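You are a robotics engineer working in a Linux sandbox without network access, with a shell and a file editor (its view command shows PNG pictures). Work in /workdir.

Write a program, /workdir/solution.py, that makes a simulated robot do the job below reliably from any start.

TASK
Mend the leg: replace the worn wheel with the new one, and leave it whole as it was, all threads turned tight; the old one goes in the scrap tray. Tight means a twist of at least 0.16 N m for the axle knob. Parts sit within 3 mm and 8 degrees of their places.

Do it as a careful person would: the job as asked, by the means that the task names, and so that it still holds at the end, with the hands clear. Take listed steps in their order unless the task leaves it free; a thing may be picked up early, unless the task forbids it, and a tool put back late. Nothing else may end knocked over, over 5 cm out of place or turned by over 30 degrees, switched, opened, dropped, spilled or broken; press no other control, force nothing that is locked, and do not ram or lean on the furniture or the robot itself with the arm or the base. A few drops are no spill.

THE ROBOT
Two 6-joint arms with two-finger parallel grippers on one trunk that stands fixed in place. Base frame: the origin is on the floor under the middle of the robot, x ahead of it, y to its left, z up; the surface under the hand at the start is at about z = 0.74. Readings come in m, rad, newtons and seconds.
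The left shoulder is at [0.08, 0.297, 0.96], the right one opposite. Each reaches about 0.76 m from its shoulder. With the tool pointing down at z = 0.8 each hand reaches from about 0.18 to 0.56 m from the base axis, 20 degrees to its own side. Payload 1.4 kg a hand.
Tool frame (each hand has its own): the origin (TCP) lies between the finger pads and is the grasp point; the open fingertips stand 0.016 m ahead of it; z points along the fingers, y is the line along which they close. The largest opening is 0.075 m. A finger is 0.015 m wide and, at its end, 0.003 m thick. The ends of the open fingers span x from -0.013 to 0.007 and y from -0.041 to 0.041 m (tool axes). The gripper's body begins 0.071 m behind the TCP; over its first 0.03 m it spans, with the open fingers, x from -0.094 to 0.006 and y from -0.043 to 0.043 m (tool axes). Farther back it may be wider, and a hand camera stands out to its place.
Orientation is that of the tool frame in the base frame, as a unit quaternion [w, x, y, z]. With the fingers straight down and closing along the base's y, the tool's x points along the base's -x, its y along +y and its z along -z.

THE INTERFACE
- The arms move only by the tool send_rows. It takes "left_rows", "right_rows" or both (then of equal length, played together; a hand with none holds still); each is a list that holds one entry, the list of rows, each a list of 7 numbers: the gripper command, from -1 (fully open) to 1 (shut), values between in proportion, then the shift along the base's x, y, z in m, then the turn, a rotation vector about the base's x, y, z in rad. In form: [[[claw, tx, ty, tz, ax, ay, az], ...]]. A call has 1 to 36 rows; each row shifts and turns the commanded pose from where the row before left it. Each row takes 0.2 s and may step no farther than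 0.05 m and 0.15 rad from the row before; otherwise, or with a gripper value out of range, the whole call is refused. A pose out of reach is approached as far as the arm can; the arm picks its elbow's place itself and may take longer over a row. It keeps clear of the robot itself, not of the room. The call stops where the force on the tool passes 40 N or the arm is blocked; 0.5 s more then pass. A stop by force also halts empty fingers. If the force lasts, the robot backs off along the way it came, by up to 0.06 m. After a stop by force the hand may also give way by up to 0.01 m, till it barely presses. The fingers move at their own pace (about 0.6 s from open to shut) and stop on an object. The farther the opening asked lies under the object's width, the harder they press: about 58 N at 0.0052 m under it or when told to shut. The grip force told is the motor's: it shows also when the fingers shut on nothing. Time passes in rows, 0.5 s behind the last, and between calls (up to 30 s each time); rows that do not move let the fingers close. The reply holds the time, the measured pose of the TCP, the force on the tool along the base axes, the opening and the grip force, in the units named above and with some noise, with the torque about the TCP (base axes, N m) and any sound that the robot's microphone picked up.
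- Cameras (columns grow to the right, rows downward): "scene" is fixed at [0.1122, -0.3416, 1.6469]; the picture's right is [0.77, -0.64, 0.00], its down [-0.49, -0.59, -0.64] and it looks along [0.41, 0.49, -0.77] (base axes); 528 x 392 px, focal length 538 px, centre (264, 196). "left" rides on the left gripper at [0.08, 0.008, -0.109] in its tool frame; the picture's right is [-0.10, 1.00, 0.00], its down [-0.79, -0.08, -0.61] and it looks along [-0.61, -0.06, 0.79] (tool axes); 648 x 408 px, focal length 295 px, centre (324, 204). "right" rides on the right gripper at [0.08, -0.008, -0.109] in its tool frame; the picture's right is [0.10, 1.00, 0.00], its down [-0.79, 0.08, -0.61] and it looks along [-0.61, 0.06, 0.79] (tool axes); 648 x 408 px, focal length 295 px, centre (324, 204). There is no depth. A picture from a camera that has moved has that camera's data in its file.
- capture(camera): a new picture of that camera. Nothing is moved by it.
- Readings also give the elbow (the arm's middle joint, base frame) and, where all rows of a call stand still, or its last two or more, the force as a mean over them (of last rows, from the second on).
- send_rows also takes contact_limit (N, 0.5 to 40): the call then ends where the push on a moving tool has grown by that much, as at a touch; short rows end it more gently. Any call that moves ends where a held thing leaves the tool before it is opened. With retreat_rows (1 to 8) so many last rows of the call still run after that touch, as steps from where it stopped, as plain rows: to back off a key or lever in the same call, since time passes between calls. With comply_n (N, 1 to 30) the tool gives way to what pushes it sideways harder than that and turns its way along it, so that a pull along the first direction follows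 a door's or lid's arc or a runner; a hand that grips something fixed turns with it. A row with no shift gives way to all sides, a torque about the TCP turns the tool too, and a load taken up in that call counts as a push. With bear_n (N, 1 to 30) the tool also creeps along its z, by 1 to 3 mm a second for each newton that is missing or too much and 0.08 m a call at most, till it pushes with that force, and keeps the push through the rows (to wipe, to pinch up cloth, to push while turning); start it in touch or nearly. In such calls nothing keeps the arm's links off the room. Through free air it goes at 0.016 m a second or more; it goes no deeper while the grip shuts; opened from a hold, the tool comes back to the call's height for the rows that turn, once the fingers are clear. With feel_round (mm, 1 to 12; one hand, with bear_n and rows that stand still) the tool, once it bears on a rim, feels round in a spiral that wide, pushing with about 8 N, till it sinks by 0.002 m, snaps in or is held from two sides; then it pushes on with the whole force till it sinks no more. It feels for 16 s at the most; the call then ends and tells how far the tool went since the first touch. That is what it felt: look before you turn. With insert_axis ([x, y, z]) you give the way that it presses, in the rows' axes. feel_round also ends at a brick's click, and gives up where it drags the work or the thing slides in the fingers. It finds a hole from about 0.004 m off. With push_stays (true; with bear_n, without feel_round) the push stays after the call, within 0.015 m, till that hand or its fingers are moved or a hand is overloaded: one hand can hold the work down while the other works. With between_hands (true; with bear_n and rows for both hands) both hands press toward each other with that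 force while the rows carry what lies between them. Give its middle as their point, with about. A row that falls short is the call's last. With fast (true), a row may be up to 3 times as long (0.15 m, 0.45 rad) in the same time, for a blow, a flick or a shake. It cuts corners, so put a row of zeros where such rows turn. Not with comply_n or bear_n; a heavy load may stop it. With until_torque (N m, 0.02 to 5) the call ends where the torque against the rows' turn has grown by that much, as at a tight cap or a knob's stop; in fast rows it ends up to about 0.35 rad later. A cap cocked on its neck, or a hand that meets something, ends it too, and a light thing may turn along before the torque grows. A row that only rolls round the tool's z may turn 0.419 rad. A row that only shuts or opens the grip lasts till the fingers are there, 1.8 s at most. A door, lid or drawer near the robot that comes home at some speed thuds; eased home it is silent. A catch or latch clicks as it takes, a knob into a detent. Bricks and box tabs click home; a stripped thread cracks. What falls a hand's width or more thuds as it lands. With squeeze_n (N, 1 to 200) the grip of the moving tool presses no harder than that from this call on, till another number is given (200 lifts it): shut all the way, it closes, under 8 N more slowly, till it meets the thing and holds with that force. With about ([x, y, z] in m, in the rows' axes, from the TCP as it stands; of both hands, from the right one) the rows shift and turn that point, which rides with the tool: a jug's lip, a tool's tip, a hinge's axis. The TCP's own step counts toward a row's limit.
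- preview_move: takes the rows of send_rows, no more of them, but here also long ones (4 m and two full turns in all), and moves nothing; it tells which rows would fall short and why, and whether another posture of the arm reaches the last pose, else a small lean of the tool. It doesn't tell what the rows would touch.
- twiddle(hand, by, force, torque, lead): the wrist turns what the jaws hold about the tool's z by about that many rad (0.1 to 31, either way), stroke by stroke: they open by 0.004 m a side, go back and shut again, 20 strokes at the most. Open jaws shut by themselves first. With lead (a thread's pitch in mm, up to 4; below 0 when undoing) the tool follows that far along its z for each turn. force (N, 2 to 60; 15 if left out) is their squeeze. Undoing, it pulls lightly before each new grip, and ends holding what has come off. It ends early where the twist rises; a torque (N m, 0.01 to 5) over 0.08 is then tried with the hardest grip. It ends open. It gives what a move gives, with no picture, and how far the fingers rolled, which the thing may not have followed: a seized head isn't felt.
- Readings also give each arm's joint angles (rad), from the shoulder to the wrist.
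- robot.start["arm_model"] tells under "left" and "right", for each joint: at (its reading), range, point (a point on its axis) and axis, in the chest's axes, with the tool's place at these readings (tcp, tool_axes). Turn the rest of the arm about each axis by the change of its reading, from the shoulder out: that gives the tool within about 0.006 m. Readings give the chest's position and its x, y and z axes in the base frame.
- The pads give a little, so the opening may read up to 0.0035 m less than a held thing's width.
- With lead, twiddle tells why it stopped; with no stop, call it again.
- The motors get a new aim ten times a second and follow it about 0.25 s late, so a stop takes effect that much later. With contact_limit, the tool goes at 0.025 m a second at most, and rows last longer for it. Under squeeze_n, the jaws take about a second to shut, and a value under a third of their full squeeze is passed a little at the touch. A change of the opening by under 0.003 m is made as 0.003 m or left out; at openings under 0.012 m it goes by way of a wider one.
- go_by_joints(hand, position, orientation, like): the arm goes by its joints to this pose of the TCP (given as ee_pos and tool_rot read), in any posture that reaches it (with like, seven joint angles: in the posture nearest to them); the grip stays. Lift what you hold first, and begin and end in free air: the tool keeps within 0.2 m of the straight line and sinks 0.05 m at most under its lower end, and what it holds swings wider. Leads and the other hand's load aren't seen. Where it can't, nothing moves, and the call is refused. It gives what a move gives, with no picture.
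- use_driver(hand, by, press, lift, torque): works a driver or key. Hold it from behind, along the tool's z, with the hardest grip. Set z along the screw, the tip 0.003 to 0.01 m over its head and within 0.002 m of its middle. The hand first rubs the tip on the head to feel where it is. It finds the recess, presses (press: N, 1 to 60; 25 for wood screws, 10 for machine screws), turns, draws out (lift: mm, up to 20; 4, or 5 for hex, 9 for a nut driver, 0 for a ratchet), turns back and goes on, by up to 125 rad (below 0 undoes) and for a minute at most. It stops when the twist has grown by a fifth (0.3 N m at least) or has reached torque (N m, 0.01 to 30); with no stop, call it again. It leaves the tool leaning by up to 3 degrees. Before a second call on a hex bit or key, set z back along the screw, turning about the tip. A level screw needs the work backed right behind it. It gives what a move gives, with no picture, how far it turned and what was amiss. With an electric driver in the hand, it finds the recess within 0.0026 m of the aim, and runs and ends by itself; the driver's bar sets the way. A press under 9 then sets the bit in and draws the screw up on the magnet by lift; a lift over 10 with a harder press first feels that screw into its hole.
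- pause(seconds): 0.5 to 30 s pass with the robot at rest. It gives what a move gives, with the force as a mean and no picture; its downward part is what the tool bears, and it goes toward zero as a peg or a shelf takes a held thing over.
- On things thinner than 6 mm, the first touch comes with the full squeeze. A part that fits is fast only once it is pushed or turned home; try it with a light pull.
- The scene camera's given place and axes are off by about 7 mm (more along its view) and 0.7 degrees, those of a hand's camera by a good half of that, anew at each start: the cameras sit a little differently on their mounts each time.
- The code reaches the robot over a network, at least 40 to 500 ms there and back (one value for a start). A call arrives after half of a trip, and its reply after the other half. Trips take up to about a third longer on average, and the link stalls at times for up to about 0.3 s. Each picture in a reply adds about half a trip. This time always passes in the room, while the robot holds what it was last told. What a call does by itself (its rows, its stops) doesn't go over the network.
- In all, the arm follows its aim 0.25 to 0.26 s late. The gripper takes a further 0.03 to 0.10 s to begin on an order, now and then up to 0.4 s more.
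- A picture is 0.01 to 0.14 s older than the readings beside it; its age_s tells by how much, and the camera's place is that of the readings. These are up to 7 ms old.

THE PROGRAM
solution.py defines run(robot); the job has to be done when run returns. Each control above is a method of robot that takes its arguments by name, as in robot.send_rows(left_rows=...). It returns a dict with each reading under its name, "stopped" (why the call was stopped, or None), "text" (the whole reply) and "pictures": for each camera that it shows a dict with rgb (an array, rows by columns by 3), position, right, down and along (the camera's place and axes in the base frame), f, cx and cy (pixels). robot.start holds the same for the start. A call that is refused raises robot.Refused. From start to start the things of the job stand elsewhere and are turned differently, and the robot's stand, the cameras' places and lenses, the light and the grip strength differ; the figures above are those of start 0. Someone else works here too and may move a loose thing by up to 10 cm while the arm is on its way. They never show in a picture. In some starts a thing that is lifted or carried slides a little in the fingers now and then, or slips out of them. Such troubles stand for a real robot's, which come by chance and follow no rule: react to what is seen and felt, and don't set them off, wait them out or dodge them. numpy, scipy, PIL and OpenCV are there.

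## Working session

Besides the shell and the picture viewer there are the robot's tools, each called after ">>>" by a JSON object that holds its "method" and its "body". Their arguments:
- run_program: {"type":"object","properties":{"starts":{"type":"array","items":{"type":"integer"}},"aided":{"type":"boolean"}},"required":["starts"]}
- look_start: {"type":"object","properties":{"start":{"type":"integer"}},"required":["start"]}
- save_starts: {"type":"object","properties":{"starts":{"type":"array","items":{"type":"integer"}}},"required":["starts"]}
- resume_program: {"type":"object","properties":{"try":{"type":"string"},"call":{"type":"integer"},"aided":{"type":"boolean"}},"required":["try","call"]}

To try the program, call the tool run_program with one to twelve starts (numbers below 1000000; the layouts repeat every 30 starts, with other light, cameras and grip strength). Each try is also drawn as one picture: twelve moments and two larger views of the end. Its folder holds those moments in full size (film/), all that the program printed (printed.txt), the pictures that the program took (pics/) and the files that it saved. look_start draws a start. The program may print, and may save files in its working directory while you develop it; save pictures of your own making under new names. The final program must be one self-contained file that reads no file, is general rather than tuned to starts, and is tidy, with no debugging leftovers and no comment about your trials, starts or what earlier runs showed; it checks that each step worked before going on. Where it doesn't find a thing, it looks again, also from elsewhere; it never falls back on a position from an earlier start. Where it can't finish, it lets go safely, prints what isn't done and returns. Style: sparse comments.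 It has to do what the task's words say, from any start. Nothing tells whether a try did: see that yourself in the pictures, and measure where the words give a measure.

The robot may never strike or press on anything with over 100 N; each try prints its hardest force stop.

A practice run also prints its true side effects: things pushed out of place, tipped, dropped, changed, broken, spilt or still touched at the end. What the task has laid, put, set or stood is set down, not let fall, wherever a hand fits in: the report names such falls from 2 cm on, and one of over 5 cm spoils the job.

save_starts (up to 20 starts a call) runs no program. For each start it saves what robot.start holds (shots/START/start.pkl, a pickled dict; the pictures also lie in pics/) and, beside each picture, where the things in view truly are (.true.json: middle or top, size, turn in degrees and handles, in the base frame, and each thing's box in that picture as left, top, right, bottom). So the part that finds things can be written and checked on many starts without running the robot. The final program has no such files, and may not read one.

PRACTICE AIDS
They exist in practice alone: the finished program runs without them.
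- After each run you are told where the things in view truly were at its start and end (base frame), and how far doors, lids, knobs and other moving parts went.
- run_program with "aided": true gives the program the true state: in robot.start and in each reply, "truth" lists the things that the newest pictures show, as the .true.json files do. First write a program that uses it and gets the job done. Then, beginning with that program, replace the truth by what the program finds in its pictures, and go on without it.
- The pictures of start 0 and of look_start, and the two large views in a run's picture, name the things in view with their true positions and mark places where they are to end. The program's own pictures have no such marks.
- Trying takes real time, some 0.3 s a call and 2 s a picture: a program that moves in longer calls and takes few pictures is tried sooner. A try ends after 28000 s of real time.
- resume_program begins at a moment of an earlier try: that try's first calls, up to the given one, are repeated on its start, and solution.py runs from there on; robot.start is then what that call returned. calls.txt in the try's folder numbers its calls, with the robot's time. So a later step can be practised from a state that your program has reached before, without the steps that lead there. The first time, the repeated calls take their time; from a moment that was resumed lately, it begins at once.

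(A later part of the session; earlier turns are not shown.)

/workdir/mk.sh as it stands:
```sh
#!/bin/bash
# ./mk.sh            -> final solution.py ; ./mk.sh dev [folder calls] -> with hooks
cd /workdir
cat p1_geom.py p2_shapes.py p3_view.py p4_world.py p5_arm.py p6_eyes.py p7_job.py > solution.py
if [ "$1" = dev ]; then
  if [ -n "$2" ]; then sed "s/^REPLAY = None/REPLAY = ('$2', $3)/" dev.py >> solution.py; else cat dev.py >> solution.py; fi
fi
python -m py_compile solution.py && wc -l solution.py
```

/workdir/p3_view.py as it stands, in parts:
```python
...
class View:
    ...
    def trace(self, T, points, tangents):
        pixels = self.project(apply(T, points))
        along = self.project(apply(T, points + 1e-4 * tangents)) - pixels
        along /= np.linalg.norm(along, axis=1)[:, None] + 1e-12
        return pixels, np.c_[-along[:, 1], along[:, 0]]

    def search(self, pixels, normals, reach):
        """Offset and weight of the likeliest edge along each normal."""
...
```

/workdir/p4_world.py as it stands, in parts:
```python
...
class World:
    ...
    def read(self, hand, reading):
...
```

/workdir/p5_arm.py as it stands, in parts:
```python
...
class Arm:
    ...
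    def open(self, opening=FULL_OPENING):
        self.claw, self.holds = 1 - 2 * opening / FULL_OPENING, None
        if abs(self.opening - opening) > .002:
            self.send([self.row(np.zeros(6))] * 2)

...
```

>>> {"method": "run_program", "body": {"starts": [132,120,121,122,123,124,125,126,127,128,129,112]}}

```text
start 132: the program ran to its end; ended at 1226 s after 744 calls; force stops 0; side effects: none; picture: runs/031_start132/film.png
truly, at the start (base frame, m): clamped rollator leg middle [0.516, 0.083, 0.803], turned -89.0 degrees; new wheel middle [0.475, 0.323, 0.76], turned -98.0 degrees; hub cover middle [0.517, 0.015, 0.844], turned -89.0 degrees; axle knob middle [0.517, 0.015, 0.862], turned -89.0 degrees; worn wheel middle [0.517, 0.015, 0.817], turned -89.0 degrees; leg scrap top [0.511, -0.21, 0.744], turned -91.0 degrees; scrap tray middle [0.511, -0.21, 0.754], turned -91.0 degrees
truly, at the end (base frame, m): clamped rollator leg middle [0.516, 0.083, 0.803], turned -89.0 degrees; axle spacer middle [0.517, 0.015, 0.791], turned -89.0 degrees; new wheel middle [0.517, 0.015, 0.817], turned -132.0 degrees; hub cover middle [0.517, 0.015, 0.844], turned -91.0 degrees; axle knob middle [0.517, 0.015, 0.862], turned -98.0 degrees; worn wheel middle [0.509, -0.21, 0.764], turned -113.0 degrees; leg scrap top [0.511, -0.209, 0.744], turned -91.0 degrees; scrap tray middle [0.511, -0.209, 0.754], turned -91.0 degrees

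start 120: the program ran to its end; ended at 829 s after 526 calls; force stops 0; side effects: none; picture: runs/031_start120/film.png
truly, at the start (base frame, m): clamped rollator leg middle [0.492, 0.121, 0.803], turned -100.0 degrees; new wheel middle [0.565, 0.387, 0.76], turned -115.0 degrees; hub cover middle [0.48, 0.055, 0.844], turned -100.0 degrees; axle knob middle [0.48, 0.055, 0.862], turned -100.0 degrees; worn wheel middle [0.48, 0.055, 0.817], turned -100.0 degrees; leg scrap top [0.561, -0.167, 0.744], turned -83.0 degrees; scrap tray middle [0.561, -0.167, 0.754], turned -83.0 degrees
truly, at the end (base frame, m): clamped rollator leg middle [0.492, 0.121, 0.803], turned -100.0 degrees; new wheel middle [0.481, 0.054, 0.817], turned -154.0 degrees; hub cover middle [0.481, 0.055, 0.844], turned -101.0 degrees; axle knob middle [0.48, 0.055, 0.862], turned -92.0 degrees; worn wheel middle [0.556, -0.166, 0.764], turned -134.0 degrees; leg scrap top [0.561, -0.167, 0.744], turned -83.0 degrees; scrap tray middle [0.561, -0.167, 0.754], turned -83.0 degrees

start 121: the program ran to its end; ended at 795 s after 514 calls; force stops 0; side effects: none; picture: runs/031_start121/film.png
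truly, at the start (base frame, m): clamped rollator leg middle [0.429, 0.033, 0.803], turned -67.0 degrees; new wheel middle [0.546, 0.288, 0.76], turned -104.0 degrees; hub cover middle [0.456, -0.029, 0.844], turned -67.0 degrees; axle knob middle [0.456, -0.029, 0.862], turned -67.0 degrees; worn wheel middle [0.456, -0.029, 0.817], turned -67.0 degrees; leg scrap top [0.552, -0.233, 0.744], turned -99.0 degrees; scrap tray middle [0.552, -0.233, 0.754], turned -99.0 degrees
truly, at the end (base frame, m): clamped rollator leg middle [0.429, 0.033, 0.803], turned -67.0 degrees; new wheel middle [0.456, -0.03, 0.817], turned -147.0 degrees; hub cover middle [0.456, -0.029, 0.844], turned -64.0 degrees; axle knob middle [0.456, -0.029, 0.862], turned -84.0 degrees; worn wheel middle [0.549, -0.234, 0.764], turned -94.0 degrees; leg scrap top [0.552, -0.233, 0.744], turned -99.0 degrees; scrap tray middle [0.552, -0.233, 0.754], turned -99.0 degrees

start 122: the program ran to its end; ended at 870 s after 498 calls; force stops 0; side effects: none; picture: runs/031_start122/film.png
truly, at the start (base frame, m): clamped rollator leg middle [0.443, 0.037, 0.803], turned -72.0 degrees; new wheel middle [0.419, 0.279, 0.76], turned -118.0 degrees; hub cover middle [0.463, -0.027, 0.844], turned -72.0 degrees; axle knob middle [0.463, -0.027, 0.862], turned -72.0 degrees; worn wheel middle [0.463, -0.027, 0.817], turned -72.0 degrees; leg scrap top [0.457, -0.269, 0.744], turned -72.0 degrees; scrap tray middle [0.457, -0.269, 0.754], turned -72.0 degrees
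truly, at the end (base frame, m): clamped rollator leg middle [0.443, 0.037, 0.803], turned -72.0 degrees; new wheel middle [0.464, -0.028, 0.817], turned -153.0 degrees; hub cover middle [0.464, -0.027, 0.844], turned -77.0 degrees; axle knob middle [0.463, -0.027, 0.862], turned -94.0 degrees; worn wheel middle [0.454, -0.27, 0.764], turned -102.0 degrees; leg scrap top [0.457, -0.269, 0.744], turned -72.0 degrees; scrap tray middle [0.457, -0.269, 0.754], turned -72.0 degrees

start 123: the program ran to its end; ended at 802 s after 528 calls; force stops 0; side effects: none; picture: runs/031_start123/film.png
truly, at the start (base frame, m): clamped rollator leg middle [0.359, 0.038, 0.803], turned -37.0 degrees; new wheel middle [0.495, 0.274, 0.76], turned -96.0 degrees; hub cover middle [0.413, -0.003, 0.844], turned -37.0 degrees; axle knob middle [0.413, -0.003, 0.862], turned -37.0 degrees; worn wheel middle [0.413, -0.003, 0.817], turned -37.0 degrees; leg scrap top [0.473, -0.227, 0.744], turned -116.0 degrees; scrap tray middle [0.473, -0.227, 0.754], turned -116.0 degrees
truly, at the end (base frame, m): clamped rollator leg middle [0.359, 0.038, 0.803], turned -37.0 degrees; new wheel middle [0.414, -0.003, 0.817], turned -133.0 degrees; hub cover middle [0.414, -0.003, 0.844], turned -39.0 degrees; axle knob middle [0.413, -0.003, 0.862], turned -22.0 degrees; worn wheel middle [0.467, -0.228, 0.764], turned -66.0 degrees; leg scrap top [0.473, -0.227, 0.744], turned -116.0 degrees; scrap tray middle [0.473, -0.227, 0.754], turned -116.0 degrees

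start 124: the program ran to its end; ended at 979 s after 521 calls; force stops 0; side effects: none; picture: runs/031_start124/film.png
truly, at the start (base frame, m): clamped rollator leg middle [0.43, 0.009, 0.803], turned -111.0 degrees; new wheel middle [0.511, 0.271, 0.76], turned -104.0 degrees; hub cover middle [0.406, -0.054, 0.844], turned -111.0 degrees; axle knob middle [0.406, -0.054, 0.862], turned -111.0 degrees; worn wheel middle [0.406, -0.054, 0.817], turned -111.0 degrees; leg scrap top [0.479, -0.248, 0.744], turned -101.0 degrees; scrap tray middle [0.479, -0.248, 0.754], turned -101.0 degrees
truly, at the end (base frame, m): clamped rollator leg middle [0.43, 0.009, 0.803], turned -111.0 degrees; new wheel middle [0.406, -0.054, 0.817], turned -146.0 degrees; hub cover middle [0.406, -0.054, 0.844], turned -108.0 degrees; axle knob middle [0.406, -0.054, 0.862], turned -79.0 degrees; worn wheel middle [0.476, -0.25, 0.764], turned -141.0 degrees; leg scrap top [0.479, -0.248, 0.744], turned -101.0 degrees; scrap tray middle [0.479, -0.248, 0.754], turned -101.0 degrees

start 125: the program ran to its end; ended at 793 s after 504 calls; force stops 0; side effects: none; picture: runs/031_start125/film.png
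truly, at the start (base frame, m): clamped rollator leg middle [0.443, 0.039, 0.803], turned -61.0 degrees; new wheel middle [0.453, 0.269, 0.76], turned -84.0 degrees; hub cover middle [0.475, -0.02, 0.844], turned -61.0 degrees; axle knob middle [0.475, -0.02, 0.862], turned -61.0 degrees; worn wheel middle [0.475, -0.02, 0.817], turned -61.0 degrees; leg scrap top [0.427, -0.249, 0.744], turned -83.0 degrees; scrap tray middle [0.427, -0.249, 0.754], turned -83.0 degrees
truly, at the end (base frame, m): clamped rollator leg middle [0.443, 0.039, 0.803], turned -61.0 degrees; new wheel middle [0.476, -0.021, 0.817], turned -117.0 degrees; hub cover middle [0.476, -0.021, 0.844], turned -61.0 degrees; axle knob middle [0.475, -0.02, 0.862], turned -86.0 degrees; worn wheel middle [0.421, -0.25, 0.764], turned -88.0 degrees; leg scrap top [0.427, -0.249, 0.744], turned -83.0 degrees; scrap tray middle [0.427, -0.249, 0.754], turned -83.0 degrees

start 126: the program ran to its end; ended at 924 s after 529 calls; force stops 0; side effects: none; picture: runs/031_start126/film.png
truly, at the start (base frame, m): clamped rollator leg middle [0.346, -0.003, 0.803], turned -48.0 degrees; new wheel middle [0.406, 0.263, 0.76], turned -94.0 degrees; hub cover middle [0.392, -0.053, 0.844], turned -48.0 degrees; axle knob middle [0.392, -0.053, 0.862], turned -48.0 degrees; worn wheel middle [0.392, -0.053, 0.817], turned -48.0 degrees; leg scrap top [0.452, -0.257, 0.744], turned -99.0 degrees; scrap tray middle [0.452, -0.257, 0.754], turned -99.0 degrees
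truly, at the end (base frame, m): clamped rollator leg middle [0.346, -0.003, 0.803], turned -48.0 degrees; new wheel middle [0.392, -0.054, 0.817], turned -135.0 degrees; hub cover middle [0.392, -0.053, 0.844], turned -50.0 degrees; axle knob middle [0.392, -0.053, 0.862], turned -24.0 degrees; worn wheel middle [0.446, -0.259, 0.764], turned -77.0 degrees; leg scrap top [0.452, -0.257, 0.744], turned -99.0 degrees; scrap tray middle [0.452, -0.257, 0.754], turned -99.0 degrees

start 127: the program ran to its end; ended at 989 s after 557 calls; force stops 0; side effects: none; picture: runs/031_start127/film.png
truly, at the start (base frame, m): clamped rollator leg middle [0.445, -0.073, 0.803], turned -131.0 degrees; new wheel middle [0.515, 0.168, 0.76], turned -108.0 degrees; hub cover middle [0.4, -0.124, 0.844], turned -131.0 degrees; axle knob middle [0.4, -0.124, 0.862], turned -131.0 degrees; worn wheel middle [0.4, -0.124, 0.817], turned -131.0 degrees; leg scrap top [0.491, -0.348, 0.744], turned -88.0 degrees; scrap tray middle [0.491, -0.348, 0.754], turned -88.0 degrees
truly, at the end (base frame, m): clamped rollator leg middle [0.445, -0.073, 0.803], turned -131.0 degrees; new wheel middle [0.401, -0.125, 0.817], turned -144.0 degrees; hub cover middle [0.401, -0.124, 0.844], turned -141.0 degrees; axle knob middle [0.4, -0.124, 0.862], turned -40.0 degrees; worn wheel middle [0.49, -0.348, 0.764], turned -166.0 degrees; leg scrap top [0.491, -0.348, 0.744], turned -88.0 degrees; scrap tray middle [0.491, -0.348, 0.754], turned -88.0 degrees

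start 128: the program ran to its end; ended at 881 s after 531 calls; force stops 0; side effects: none; picture: runs/031_start128/film.png
truly, at the start (base frame, m): clamped rollator leg middle [0.444, 0.026, 0.803], turned -122.0 degrees; new wheel middle [0.522, 0.278, 0.76], turned -105.0 degrees; hub cover middle [0.408, -0.031, 0.844], turned -122.0 degrees; axle knob middle [0.408, -0.031, 0.862], turned -122.0 degrees; worn wheel middle [0.408, -0.031, 0.817], turned -122.0 degrees; leg scrap top [0.543, -0.269, 0.744], turned -91.0 degrees; scrap tray middle [0.543, -0.269, 0.754], turned -91.0 degrees
truly, at the end (base frame, m): clamped rollator leg middle [0.444, 0.026, 0.803], turned -122.0 degrees; new wheel middle [0.409, -0.031, 0.817], turned -147.0 degrees; hub cover middle [0.409, -0.031, 0.844], turned -116.0 degrees; axle knob middle [0.408, -0.031, 0.862], turned -143.0 degrees; worn wheel middle [0.541, -0.269, 0.764], turned -155.0 degrees; leg scrap top [0.543, -0.269, 0.744], turned -91.0 degrees; scrap tray middle [0.543, -0.269, 0.754], turned -91.0 degrees

start 129: the program ran to its end; ended at 826 s after 525 calls; force stops 0; side effects: none; picture: runs/031_start129/film.png
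truly, at the start (base frame, m): clamped rollator leg middle [0.405, -0.097, 0.803], turned -69.0 degrees; new wheel middle [0.495, 0.189, 0.76], turned -109.0 degrees; hub cover middle [0.429, -0.16, 0.844], turned -69.0 degrees; axle knob middle [0.429, -0.16, 0.862], turned -69.0 degrees; worn wheel middle [0.429, -0.16, 0.817], turned -69.0 degrees; leg scrap top [0.487, -0.364, 0.744], turned -102.0 degrees; scrap tray middle [0.487, -0.364, 0.754], turned -102.0 degrees
truly, at the end (base frame, m): clamped rollator leg middle [0.405, -0.097, 0.803], turned -69.0 degrees; new wheel middle [0.429, -0.16, 0.817], turned -146.0 degrees; hub cover middle [0.429, -0.16, 0.844], turned -68.0 degrees; axle knob middle [0.429, -0.16, 0.862], turned -88.0 degrees; worn wheel middle [0.483, -0.365, 0.764], turned -97.0 degrees; leg scrap top [0.487, -0.364, 0.744], turned -102.0 degrees; scrap tray middle [0.487, -0.364, 0.754], turned -102.0 degrees

start 112: the program ran to its end; ended at 835 s after 517 calls; force stops 0; side effects: none; picture: runs/031_start112/film.png
truly, at the start (base frame, m): clamped rollator leg middle [0.456, -0.079, 0.803], turned -107.0 degrees; new wheel middle [0.534, 0.186, 0.76], turned -75.0 degrees; hub cover middle [0.436, -0.143, 0.844], turned -107.0 degrees; axle knob middle [0.436, -0.143, 0.862], turned -107.0 degrees; worn wheel middle [0.436, -0.143, 0.817], turned -107.0 degrees; leg scrap top [0.541, -0.339, 0.744], turned -100.0 degrees; scrap tray middle [0.541, -0.339, 0.754], turned -100.0 degrees
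truly, at the end (base frame, m): clamped rollator leg middle [0.456, -0.079, 0.803], turned -107.0 degrees; new wheel middle [0.436, -0.144, 0.817], turned -111.0 degrees; hub cover middle [0.436, -0.144, 0.844], turned -110.0 degrees; axle knob middle [0.435, -0.143, 0.862], turned -97.0 degrees; worn wheel middle [0.532, -0.338, 0.764], turned -138.0 degrees; leg scrap top [0.541, -0.339, 0.744], turned -100.0 degrees; scrap tray middle [0.541, -0.339, 0.754], turned -100.0 degrees
```

```bash
cd /workdir; cmp solution.py old/v31/solution.py && echo same; cat runs/031_start*/printed.txt | head; ls runs/031_start120; tail -12 runs/031_start120/calls.txt | cut -c1-200
```

```text
same
calls.txt
film
film.png
pics
printed.txt
solution.py
515 816.1 s send_rows
516 817.4 s send_rows
517 818.6 s send_rows
518 820.2 s pause
519 820.4 s capture
520 821.7 s send_rows
521 821.9 s capture
522 823.0 s send_rows
523 823.1 s capture
524 824.3 s send_rows
525 825.8 s send_rows
526 829.4 s send_rows
```

View /workdir/runs/031_start132/film.png

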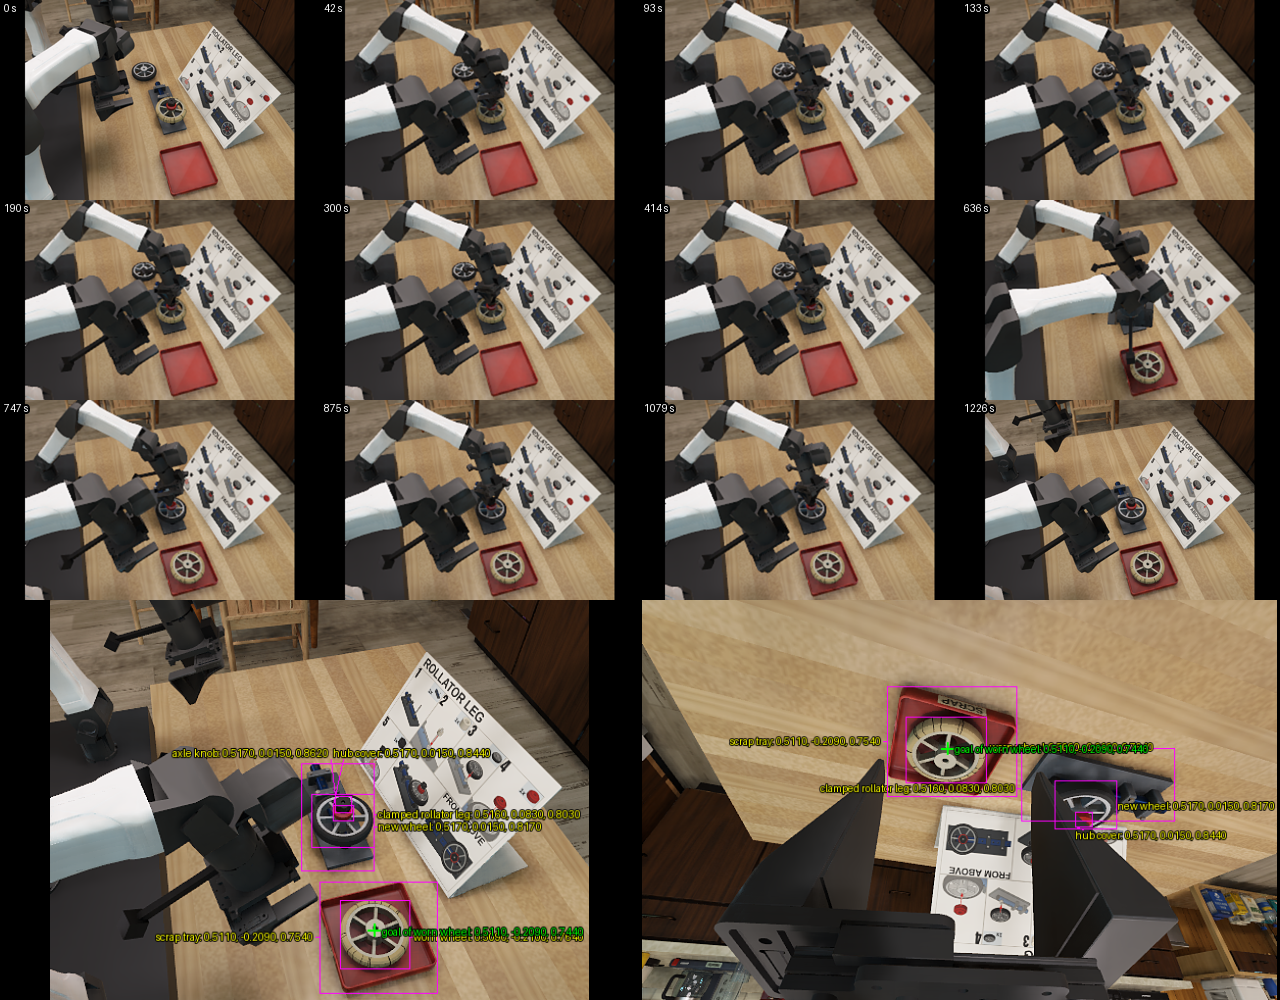

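```bash
cd /workdir && python - <<'EOF'
import glob,re,numpy as np
for f in sorted(glob.glob('runs/030_*/trace.txt')):
    L=open(f).read().split('\n');i=[k for k,l in enumerate(L) if 'nip_up' in l]
    if not i: continue
    s=[k for k,l in enumerate(L) if 'screw_down' in l][0]
    tq=lambda l:float(re.search(r'f \[.*?\] \[(.*?)\]',l)[1].split(',')[2])
    free=[tq(l) for l in L[s:i[0]] if 'until_torque' in l and 'STOP' not in l and ' t' in l and ' f [' in l]
    seq=[]
    for l in L[i[-1]+1:]:
        if 'let_go' in l: break
        if ' f [' in l: seq.append(tq(l))
    print(f[5:17],'nips',len(i),'free turning %.2f..%.2f'%(min(free),max(free)),'last',seq[-5:])
EOF
cp extra_drop.py extra.py; ./mk.sh dev
```

```text
030_start100 nips 1 free turning -0.03..0.10 last [0.24, 0.32, 0.33, 0.48, 0.71]
030_start101 nips 1 free turning 0.02..0.09 last [0.28, 0.3, 0.3, 0.4, 0.64]
030_start103 nips 1 free turning 0.01..0.10 last [0.31, 0.2, 0.34, 0.43, 0.58]
030_start104 nips 1 free turning 0.02..0.11 last [0.29, 0.25, 0.25, 0.38, 0.47]
030_start105 nips 1 free turning -0.05..0.09 last [0.31, 0.27, 0.27, 0.38, 0.43]
030_start106 nips 1 free turning 0.01..0.09 last [0.03, 0.08, 0.33, 0.43, 0.56]
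030_start107 nips 1 free turning -0.01..0.10 last [0.26, 0.24, 0.33, 0.38, 0.48]
030_start108 nips 1 free turning -0.04..0.10 last [0.32, 0.31, 0.31, 0.65, 0.69]
030_start109 nips 1 free turning -0.03..0.09 last [-0.01, 0.26, 0.31, 0.5, 0.6]
030_start110 nips 1 free turning 0.01..0.09 last [0.3, 0.26, 0.27, 0.41, 0.44]
030_start111 nips 1 free turning 0.02..0.08 last [0.3, 0.3, 0.31, 0.45, 0.63]
1619 solution.py
```

>>> {"method": "run_program", "body": {"starts": [36,39,41,42,43,45,46,47,52,53,54,57], "aided": true}}

```text
start 36: the program ran to its end; ended at 921 s after 591 calls; force stops 0; side effects: none; picture: runs/032_start36/film.png
truly, at the start (base frame, m): clamped rollator leg middle [0.346, -0.003, 0.803], turned -48.0 degrees; new wheel middle [0.406, 0.264, 0.76], turned -94.0 degrees; hub cover middle [0.392, -0.053, 0.844], turned -48.0 degrees; axle knob middle [0.392, -0.053, 0.862], turned -48.0 degrees; worn wheel middle [0.392, -0.053, 0.817], turned -48.0 degrees; leg scrap top [0.452, -0.257, 0.744], turned -99.0 degrees; scrap tray middle [0.452, -0.257, 0.754], turned -99.0 degrees
truly, at the end (base frame, m): clamped rollator leg middle [0.347, -0.003, 0.803], turned -48.0 degrees; new wheel middle [0.392, -0.053, 0.817], turned -105.0 degrees; hub cover middle [0.392, -0.053, 0.844], turned -58.0 degrees; axle knob middle [0.392, -0.053, 0.869], turned -83.0 degrees; worn wheel middle [0.451, -0.259, 0.764], turned -78.0 degrees; leg scrap top [0.452, -0.257, 0.744], turned -99.0 degrees; scrap tray middle [0.452, -0.257, 0.754], turned -99.0 degrees; rollator leg leaflet middle [0.701, -0.001, 0.873], turned -86.0 degrees
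calls 591 pics 103 misses 9

start 39: the program ran to its end; ended at 971 s after 651 calls; force stops 0; side effects: none; picture: runs/032_start39/film.png
truly, at the start (base frame, m): clamped rollator leg middle [0.405, -0.097, 0.803], turned -69.0 degrees; new wheel middle [0.495, 0.189, 0.76], turned -109.0 degrees; hub cover middle [0.429, -0.16, 0.844], turned -69.0 degrees; axle knob middle [0.429, -0.16, 0.862], turned -69.0 degrees; worn wheel middle [0.429, -0.16, 0.817], turned -69.0 degrees; leg scrap top [0.487, -0.364, 0.744], turned -102.0 degrees; scrap tray middle [0.487, -0.364, 0.754], turned -102.0 degrees
truly, at the end (base frame, m): clamped rollator leg middle [0.405, -0.097, 0.803], turned -69.0 degrees; new wheel middle [0.429, -0.16, 0.817], turned -147.0 degrees; hub cover middle [0.429, -0.16, 0.844], turned -52.0 degrees; axle knob middle [0.429, -0.16, 0.869], turned 139.0 degrees; worn wheel middle [0.484, -0.364, 0.764], turned -98.0 degrees; leg scrap top [0.487, -0.364, 0.744], turned -102.0 degrees; scrap tray middle [0.487, -0.364, 0.754], turned -102.0 degrees; rollator leg leaflet middle [0.746, -0.127, 0.873], turned -78.0 degrees
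calls 651 pics 115 misses 4

start 41: the program ran to its end; ended at 470 s after 190 calls; force stops 0; side effects: none; picture: runs/032_start41/film.png
truly, at the start (base frame, m): clamped rollator leg middle [0.447, 0.14, 0.803], turned -143.0 degrees; new wheel middle [0.534, 0.364, 0.76], turned -100.0 degrees; hub cover middle [0.393, 0.099, 0.844], turned -143.0 degrees; axle knob middle [0.393, 0.099, 0.862], turned -143.0 degrees; worn wheel middle [0.393, 0.099, 0.817], turned -143.0 degrees; leg scrap top [0.521, -0.169, 0.744], turned -79.0 degrees; scrap tray middle [0.521, -0.169, 0.754], turned -79.0 degrees
truly, at the end (base frame, m): clamped rollator leg middle [0.447, 0.14, 0.803], turned -143.0 degrees; new wheel middle [0.534, 0.364, 0.76], turned -100.0 degrees; hub cover middle [0.393, 0.1, 0.844], turned -143.0 degrees; axle knob middle [0.373, 0.071, 0.836], turned -4.0 degrees; worn wheel middle [0.393, 0.099, 0.817], turned -143.0 degrees; leg scrap top [0.521, -0.169, 0.744], turned -79.0 degrees; scrap tray middle [0.521, -0.169, 0.754], turned -79.0 degrees
Stopped: the knob is not to be seen. Not done: take the knob off, take the cover off, put the worn wheel in the scrap tray, put the new wheel on, put the cover back, screw the knob on tight, make sure that the worn wheel is still in the tray.
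calls 190 pics 41 misses 21

start 42: the program ran to its end; ended at 605 s after 338 calls; force stops 0; side effects: none; picture: runs/032_start42/film.png
truly, at the start (base frame, m): clamped rollator leg middle [0.516, 0.083, 0.803], turned -89.0 degrees; new wheel middle [0.475, 0.323, 0.76], turned -98.0 degrees; hub cover middle [0.517, 0.015, 0.844], turned -89.0 degrees; axle knob middle [0.517, 0.015, 0.862], turned -89.0 degrees; worn wheel middle [0.517, 0.015, 0.817], turned -89.0 degrees; leg scrap top [0.511, -0.21, 0.744], turned -91.0 degrees; scrap tray middle [0.511, -0.21, 0.754], turned -91.0 degrees
truly, at the end (base frame, m): clamped rollator leg middle [0.516, 0.083, 0.803], turned -89.0 degrees; new wheel middle [0.475, 0.323, 0.76], turned -98.0 degrees; hub cover middle [0.517, 0.015, 0.844], turned -89.0 degrees; axle knob middle [0.482, 0.088, 0.764], turned -97.0 degrees; worn wheel middle [0.517, 0.015, 0.817], turned -89.0 degrees; leg scrap top [0.511, -0.21, 0.744], turned -91.0 degrees; scrap tray middle [0.511, -0.21, 0.754], turned -91.0 degrees
Stopped: the knob is not to be seen. Not done: take the knob off, take the cover off, put the worn wheel in the scrap tray, put the new wheel on, put the cover back, screw the knob on tight, make sure that the worn wheel is still in the tray.
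calls 338 pics 62 misses 20

start 43: the program ran to its end; ended at 1059 s after 731 calls; force stops 1, the hardest at 48 N; side effects: none; picture: runs/032_start43/film.png
truly, at the start (base frame, m): clamped rollator leg middle [0.477, -0.016, 0.803], turned -89.0 degrees; new wheel middle [0.565, 0.211, 0.76], turned -81.0 degrees; hub cover middle [0.478, -0.083, 0.844], turned -89.0 degrees; axle knob middle [0.478, -0.083, 0.862], turned -89.0 degrees; worn wheel middle [0.478, -0.083, 0.817], turned -89.0 degrees; leg scrap top [0.573, -0.305, 0.744], turned -74.0 degrees
truly, at the end (base frame, m): clamped rollator leg middle [0.477, -0.016, 0.803], turned -89.0 degrees; new wheel middle [0.479, -0.083, 0.817], turned -112.0 degrees; hub cover middle [0.478, -0.083, 0.844], turned -7.0 degrees; axle knob middle [0.478, -0.083, 0.869], turned 94.0 degrees; worn wheel middle [0.57, -0.305, 0.764], turned -154.0 degrees; leg scrap top [0.573, -0.305, 0.744], turned -74.0 degrees; scrap tray middle [0.573, -0.305, 0.754], turned -74.0 degrees; rollator leg leaflet middle [0.824, -0.051, 0.873], turned -88.0 degrees
calls 731 pics 131 misses 3

start 45: the program ran to its end; ended at 656 s after 462 calls; force stops 0; side effects: none; picture: runs/032_start45/film.png
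truly, at the start (base frame, m): clamped rollator leg middle [0.479, 0.032, 0.803], turned -99.0 degrees; new wheel middle [0.444, 0.255, 0.76], turned -91.0 degrees; hub cover middle [0.469, -0.034, 0.844], turned -99.0 degrees; axle knob middle [0.469, -0.034, 0.862], turned -99.0 degrees; worn wheel middle [0.469, -0.034, 0.817], turned -99.0 degrees; leg scrap top [0.42, -0.231, 0.744], turned -101.0 degrees; scrap tray middle [0.42, -0.231, 0.754], turned -101.0 degrees
truly, at the end (base frame, m): clamped rollator leg middle [0.479, 0.032, 0.803], turned -99.0 degrees; new wheel middle [0.469, -0.034, 0.817], turned -8.0 degrees; hub cover middle [0.469, -0.034, 0.844], turned -87.0 degrees; axle knob middle [0.469, -0.034, 0.869], turned -83.0 degrees; worn wheel middle [0.419, -0.232, 0.764], turned -146.0 degrees; scrap tray middle [0.42, -0.231, 0.754], turned -101.0 degrees; rollator leg leaflet middle [0.738, -0.013, 0.873], turned -95.0 degrees
calls 462 pics 88 misses 4

start 46: the program ran to its end; ended at 1090 s after 572 calls; force stops 1, the hardest at 40 N; side effects: none; picture: runs/032_start46/film.png
truly, at the start (base frame, m): clamped rollator leg middle [0.359, 0.016, 0.803], turned -115.0 degrees; new wheel middle [0.435, 0.275, 0.76], turned -80.0 degrees; hub cover middle [0.331, -0.045, 0.844], turned -115.0 degrees; axle knob middle [0.331, -0.045, 0.862], turned -115.0 degrees; worn wheel middle [0.331, -0.045, 0.817], turned -115.0 degrees; leg scrap top [0.433, -0.274, 0.744], turned -80.0 degrees; scrap tray middle [0.433, -0.274, 0.754], turned -80.0 degrees
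truly, at the end (base frame, m): clamped rollator leg middle [0.359, 0.016, 0.803], turned -115.0 degrees; new wheel middle [0.331, -0.045, 0.817], turned -153.0 degrees; hub cover middle [0.331, -0.045, 0.844], turned -115.0 degrees; axle knob middle [0.365, -0.047, 0.834], turned -126.0 degrees; worn wheel middle [0.434, -0.275, 0.764], turned -122.0 degrees; leg scrap top [0.433, -0.274, 0.744], turned -80.0 degrees; scrap tray middle [0.433, -0.274, 0.754], turned -80.0 degrees
Stopped: the knob is not to be seen. Not done: screw the knob on tight, make sure that the worn wheel is still in the tray.
calls 572 pics 112 misses 39

start 47: the program ran to its end; ended at 511 s after 181 calls; force stops 0; side effects: none; picture: runs/032_start47/film.png
truly, at the start (base frame, m): clamped rollator leg middle [0.509, 0.023, 0.803], turned -118.0 degrees; new wheel middle [0.551, 0.273, 0.76], turned -79.0 degrees; hub cover middle [0.477, -0.037, 0.844], turned -118.0 degrees; axle knob middle [0.477, -0.037, 0.862], turned -118.0 degrees; worn wheel middle [0.477, -0.037, 0.817], turned -118.0 degrees; leg scrap top [0.552, -0.253, 0.744], turned -100.0 degrees; scrap tray middle [0.552, -0.253, 0.754], turned -100.0 degrees
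truly, at the end (base frame, m): clamped rollator leg middle [0.509, 0.023, 0.803], turned -118.0 degrees; new wheel middle [0.551, 0.273, 0.76], turned -79.0 degrees; hub cover middle [0.477, -0.037, 0.844], turned -118.0 degrees; axle knob middle [0.475, -0.003, 0.832], turned 111.0 degrees; worn wheel middle [0.477, -0.037, 0.817], turned -118.0 degrees; leg scrap top [0.552, -0.253, 0.744], turned -100.0 degrees; scrap tray middle [0.552, -0.253, 0.754], turned -100.0 degrees
Stopped: the knob is not to be seen. Not done: take the knob off, take the cover off, put the worn wheel in the scrap tray, put the new wheel on, put the cover back, screw the knob on tight, make sure that the worn wheel is still in the tray.
calls 181 pics 40 misses 21

start 52: the program ran to its end; ended at 774 s after 518 calls; force stops 0; side effects: none; picture: runs/032_start52/film.png
truly, at the start (base frame, m): clamped rollator leg middle [0.456, -0.079, 0.803], turned -107.0 degrees; new wheel middle [0.534, 0.186, 0.76], turned -75.0 degrees; hub cover middle [0.436, -0.144, 0.844], turned -107.0 degrees; axle knob middle [0.436, -0.144, 0.862], turned -107.0 degrees; worn wheel middle [0.436, -0.144, 0.817], turned -107.0 degrees; leg scrap top [0.541, -0.339, 0.744], turned -100.0 degrees; scrap tray middle [0.541, -0.339, 0.754], turned -100.0 degrees
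truly, at the end (base frame, m): clamped rollator leg middle [0.456, -0.079, 0.803], turned -107.0 degrees; new wheel middle [0.436, -0.144, 0.817], turned -168.0 degrees; hub cover middle [0.436, -0.144, 0.844], turned -106.0 degrees; axle knob middle [0.436, -0.144, 0.869], turned -97.0 degrees; worn wheel middle [0.538, -0.339, 0.764], turned -70.0 degrees; leg scrap top [0.541, -0.34, 0.744], turned -100.0 degrees; scrap tray middle [0.541, -0.34, 0.754], turned -100.0 degrees; rollator leg leaflet middle [0.79, -0.117, 0.873], turned -79.0 degrees
calls 518 pics 101 misses 4

start 53: the program ran to its end; ended at 951 s after 488 calls; force stops 0; side effects: none; picture: runs/032_start53/film.png
truly, at the start (base frame, m): clamped rollator leg middle [0.4, 0.134, 0.803], turned -75.0 degrees; new wheel middle [0.482, 0.381, 0.76], turned -84.0 degrees; hub cover middle [0.418, 0.069, 0.844], turned -75.0 degrees; axle knob middle [0.418, 0.069, 0.862], turned -75.0 degrees; worn wheel middle [0.418, 0.069, 0.817], turned -75.0 degrees; leg scrap top [0.472, -0.16, 0.744], turned -67.0 degrees; scrap tray middle [0.472, -0.16, 0.754], turned -67.0 degrees
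truly, at the end (base frame, m): clamped rollator leg middle [0.4, 0.134, 0.803], turned -75.0 degrees; new wheel middle [0.419, 0.068, 0.817], turned -127.0 degrees; hub cover middle [0.418, 0.068, 0.844], turned -69.0 degrees; axle knob middle [0.418, 0.069, 0.869], turned 34.0 degrees; worn wheel middle [0.473, -0.159, 0.764], turned -66.0 degrees; leg scrap top [0.472, -0.159, 0.744], turned -67.0 degrees; scrap tray middle [0.472, -0.159, 0.754], turned -67.0 degrees; rollator leg leaflet middle [0.779, 0.103, 0.873], turned -92.0 degrees
calls 488 pics 93 misses 5

start 54: the program ran to its end; ended at 542 s after 263 calls; force stops 0; side effects: leg cover on the floor; picture: runs/032_start54/film.png
truly, at the start (base frame, m): clamped rollator leg middle [0.468, -0.078, 0.803], turned -97.0 degrees; new wheel middle [0.512, 0.18, 0.76], turned -82.0 degrees; hub cover middle [0.46, -0.145, 0.844], turned -97.0 degrees; axle knob middle [0.46, -0.145, 0.862], turned -97.0 degrees; worn wheel middle [0.46, -0.145, 0.817], turned -97.0 degrees; leg scrap top [0.514, -0.362, 0.744], turned -101.0 degrees; scrap tray middle [0.514, -0.362, 0.754], turned -101.0 degrees
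truly, at the end (base frame, m): clamped rollator leg middle [0.468, -0.078, 0.803], turned -97.0 degrees; new wheel middle [0.512, 0.18, 0.76], turned -82.0 degrees; axle knob middle [0.32, -0.042, 0.749], turned -74.0 degrees; worn wheel middle [0.46, -0.144, 0.817], turned -97.0 degrees; leg scrap top [0.514, -0.362, 0.744], turned -101.0 degrees; scrap tray middle [0.514, -0.362, 0.754], turned -101.0 degrees
Stopped: the cover is not to be seen. Not done: take the cover off, put the worn wheel in the scrap tray, put the new wheel on, put the cover back, screw the knob on tight, make sure that the worn wheel is still in the tray.
calls 263 pics 54 misses 23

start 57: the program ran to its end; ended at 922 s after 597 calls; force stops 0; side effects: leg wheel worn was dropped, not set down; picture: runs/032_start57/film.png
truly, at the start (base frame, m): clamped rollator leg middle [0.425, 0.021, 0.803], turned -87.0 degrees; new wheel middle [0.469, 0.262, 0.76], turned -94.0 degrees; hub cover middle [0.429, -0.046, 0.844], turned -87.0 degrees; axle knob middle [0.429, -0.046, 0.862], turned -87.0 degrees; worn wheel middle [0.429, -0.046, 0.817], turned -87.0 degrees; leg scrap top [0.511, -0.265, 0.744], turned -86.0 degrees; scrap tray middle [0.511, -0.265, 0.754], turned -86.0 degrees
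truly, at the end (base frame, m): clamped rollator leg middle [0.425, 0.021, 0.803], turned -87.0 degrees; new wheel middle [0.429, -0.047, 0.817], turned -77.0 degrees; hub cover middle [0.429, -0.047, 0.844], turned -71.0 degrees; axle knob middle [0.429, -0.046, 0.869], turned 153.0 degrees; worn wheel middle [0.512, -0.266, 0.764], turned -161.0 degrees; leg scrap top [0.511, -0.265, 0.744], turned -86.0 degrees; scrap tray middle [0.511, -0.265, 0.754], turned -86.0 degrees; rollator leg leaflet middle [0.736, -0.027, 0.873], turned -85.0 degrees
calls 597 pics 107 misses 7
```

```bash
cd /workdir; grep -H "FOUND" runs/032_*/trace.txt | sed 's/runs\/032_start//; s/\/trace.txt//; s/array//; s/  */ /g' | cut -c1-170
```

```text
36:171 FOUND 153 knob from (([375., -77., 919.]), False) true [0.346, -0.136, 0.749] 0 est [ 343. -136. 740.] 0 table True
36:204 FOUND 198 knob from (([ 277., -166., 807.]), False) true [0.284, -0.159, 0.749] 0 est [ 281. -159. 740.] 0 table True
36:277 FOUND 271 cover from (([ 279., -358., 787.]), False) true [0.28, -0.352, 0.747] 0 est [ 278. -356. 739.] 0 table True
36:389 FOUND 372 new wheel from (([ 397., 261., 940.]), False) true [0.248, 0.274, 0.76] 180 est [ 247. 273. 739.] 0 table True
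36:488 FOUND 481 cover from (([ 284., -334., 918.]), False) true [0.288, -0.33, 0.747] 0 est [ 286. -335. 739.] 0 table True
39:198 FOUND 192 cover from (([ 280., 59., 765.]), False) true [0.288, 0.058, 0.747] 0 est [ 281. 63. 741.] 0 table True
39:402 FOUND 395 cover from (([ 344., 30., 937.]), True) true [0.377, 0.115, 0.747] 0 est [ 366. 118. 741.] 0 table True
39:506 FOUND 496 knob from (([ 420., -158., 925.]), True) true [0.577, -0.058, 0.755] 90 est [583. -56. 752.] 90 table True
39:546 FOUND 540 knob from None true [0.283, -0.323, 0.749] 180 est [ 273. -324. 762.] 174 table True
41:189 FOUND 135 knob from (([ 380., 90., 938.]), True) true [0.373, 0.071, 0.836] 170 est [ 422. -109. 778.] 180 table False
42:270 FOUND 263 knob from (([ 375., 104., 937.]), True) true [0.454, 0.087, 0.754] 54 est [ 473. 83. 748.] 54 table True
42:337 FOUND 290 knob from (([ 462., 80., 891.]), False) true [0.482, 0.088, 0.764] 180 est [ 308. -581. 776.] 180 table False
43:153 FOUND 147 knob from (([ 300., -163., 941.]), True) true [0.327, -0.132, 0.755] 90 est [ 322. -133. 752.] 89 table True
43:192 FOUND 185 knob from None true [0.343, -0.104, 0.755] 90 est [ 337. -106. 753.] 89 table True
43:242 FOUND 236 knob from None true [0.34, -0.103, 0.755] 90 est [ 334. -105. 752.] 88 table True
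43:265 FOUND 259 knob from None true [0.411, -0.178, 0.755] 90 est [ 405. -178. 754.] 89 table True
43:303 FOUND 296 knob from None true [0.328, -0.122, 0.753] 41 est [ 327. -113. 744.] 41 table True
43:365 FOUND 359 cover from (([ 321., -150., 938.]), True) true [0.415, -0.059, 0.755] 142 est [410. -57. 763.] 140 table True
43:471 FOUND 465 worn wheel from (([ 570., -305., 801.]), False) true [0.567, -0.306, 0.764] 0 est [ 571. -304. 740.] 0 table True
43:505 FOUND 499 worn wheel from (([ 570., -303., 790.]), False) true [0.568, -0.304, 0.764] 0 est [ 572. -302. 741.] 0 table True
43:632 FOUND 624 cover from (([ 338., 103., 855.]), False) true [0.342, 0.093, 0.747] 0 est [ 340. 100. 740.] 0 table True
45:224 FOUND 219 worn wheel from (([ 418., -234., 802.]), False) true [0.417, -0.233, 0.764] 0 est [ 418. -235. 746.] 1 table True
45:248 FOUND 242 worn wheel from (([ 416., -233., 881.]), False) true [0.416, -0.23, 0.764] 0 est [ 417. -232. 742.] 0 table True
45:310 FOUND 301 new wheel from (([ 463., 3., 944.]), False) true [0.434, -0.036, 0.783] 21 est [444. -36. 770.] 21 table True
46:185 FOUND 179 cover from (([ 416., -142., 859.]), False) true [0.435, -0.141, 0.747] 0 est [ 425. -140. 741.] 0 table True
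46:210 FOUND 204 cover from (([ 419., -141., 793.]), False) true [0.429, -0.139, 0.747] 0 est [ 419. -139. 741.] 0 table True
46:269 FOUND 264 worn wheel from (([318., -45., 944.]), False) true [0.331, -0.045, 0.817] 0 est [319. -44. 797.] 0 leg True
46:298 FOUND 291 worn wheel from (([ 418., -276., 847.]), False) true [0.432, -0.273, 0.764] 0 est [ 420. -277. 744.] 1 table True
46:358 FOUND 352 new wheel from (([ 332., 5., 938.]), False) true [0.348, 0.008, 0.832] 39 est [329. -7. 820.] 40 table True
46:524 FOUND 481 knob from (([361., -64., 915.]), False) true [0.365, -0.047, 0.834] 100 est [653. -59. 744.] 39 table True
46:572 FOUND 530 knob from None true [0.365, -0.047, 0.834] 100 est [701. -58. 774.] 41 table False
47:181 FOUND 135 knob from (([471., -48., 935.]), True) true [0.475, -0.003, 0.832] 141 est [473. -13. 840.] 140 table False
52:217 FOUND 211 worn wheel from (([ 509., -285., 940.]), False) true [0.512, -0.29, 0.781] 27 est [ 507. -283. 764.] 26 table True
52:281 FOUND 271 new wheel from (([ 438., -120., 942.]), False) true [0.427, -0.115, 0.833] 58 est [ 439. -130. 826.] 58 table True
52:383 FOUND 376 cover from (([ 435., -149., 883.]), False) true [0.436, -0.144, 0.844] 0 est [ 436. -148. 837.] 0 leg True
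52:426 FOUND 419 cover from (([ 434., -149., 869.]), False) true [0.436, -0.144, 0.844] 0 est [ 436. -148. 838.] 0 leg True
53:146 FOUND 140 knob from (([285., -21., 936.]), True) true [0.318, -0.219, 0.749] 0 est [ 329. -225. 739.] 2 table True
53:180 FOUND 174 knob from (([298., -80., 760.]), False) true [0.29, -0.077, 0.749] 0 est [298. -80. 745.] 0 table True
53:278 FOUND 272 worn wheel from (([ 478., -160., 841.]), False) true [0.468, -0.16, 0.764] 0 est [ 480. -160. 741.] 0 table True
53:301 FOUND 294 worn wheel from None true [0.462, -0.161, 0.764] 0 est [ 475. -159. 741.] 0 table True
54:184 FOUND 175 cover from (([ 435., -148., 917.]), False) true [0.431, -0.142, 0.837] 37 est [ 436. -143. 832.] 37 table True
54:211 FOUND 205 cover from (([ 281., -137., 928.]), True) true [0.202, 0.234, 0.007] 180 est [ 423. -334. 756.] 46 table True
54:263 FOUND 217 cover from None true [0.202, 0.234, 0.007] 180 est [ 511. 57. 769.] 135 table False
57:160 FOUND 154 knob from (([ 342., -243., 819.]), False) true [0.38, -0.212, 0.749] 180 est [ 379. -213. 757.] 178 table True
57:186 FOUND 180 knob from (([ 372., -211., 793.]), False) true [0.367, -0.211, 0.749] 180 est [ 362. -212. 759.] 176 table True
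57:322 FOUND 316 worn wheel from (([ 503., -267., 834.]), False) true [0.511, -0.266, 0.764] 0 est [ 503. -267. 745.] 1 table True
57:346 FOUND 340 worn wheel from (([ 503., -263., 945.]), False) true [0.512, -0.262, 0.764] 0 est [ 504. -263. 745.] 1 table True
57:405 FOUND 399 new wheel from (([ 431., 64., 942.]), False) true [0.44, 0.065, 0.808] 0 est [ 432. 62. 793.] 1 table True
57:435 FOUND 422 new wheel from (([ 425., 55., 944.]), False) true [0.434, 0.049, 0.808] 14 est [ 426. 50. 794.] 13 table True
```

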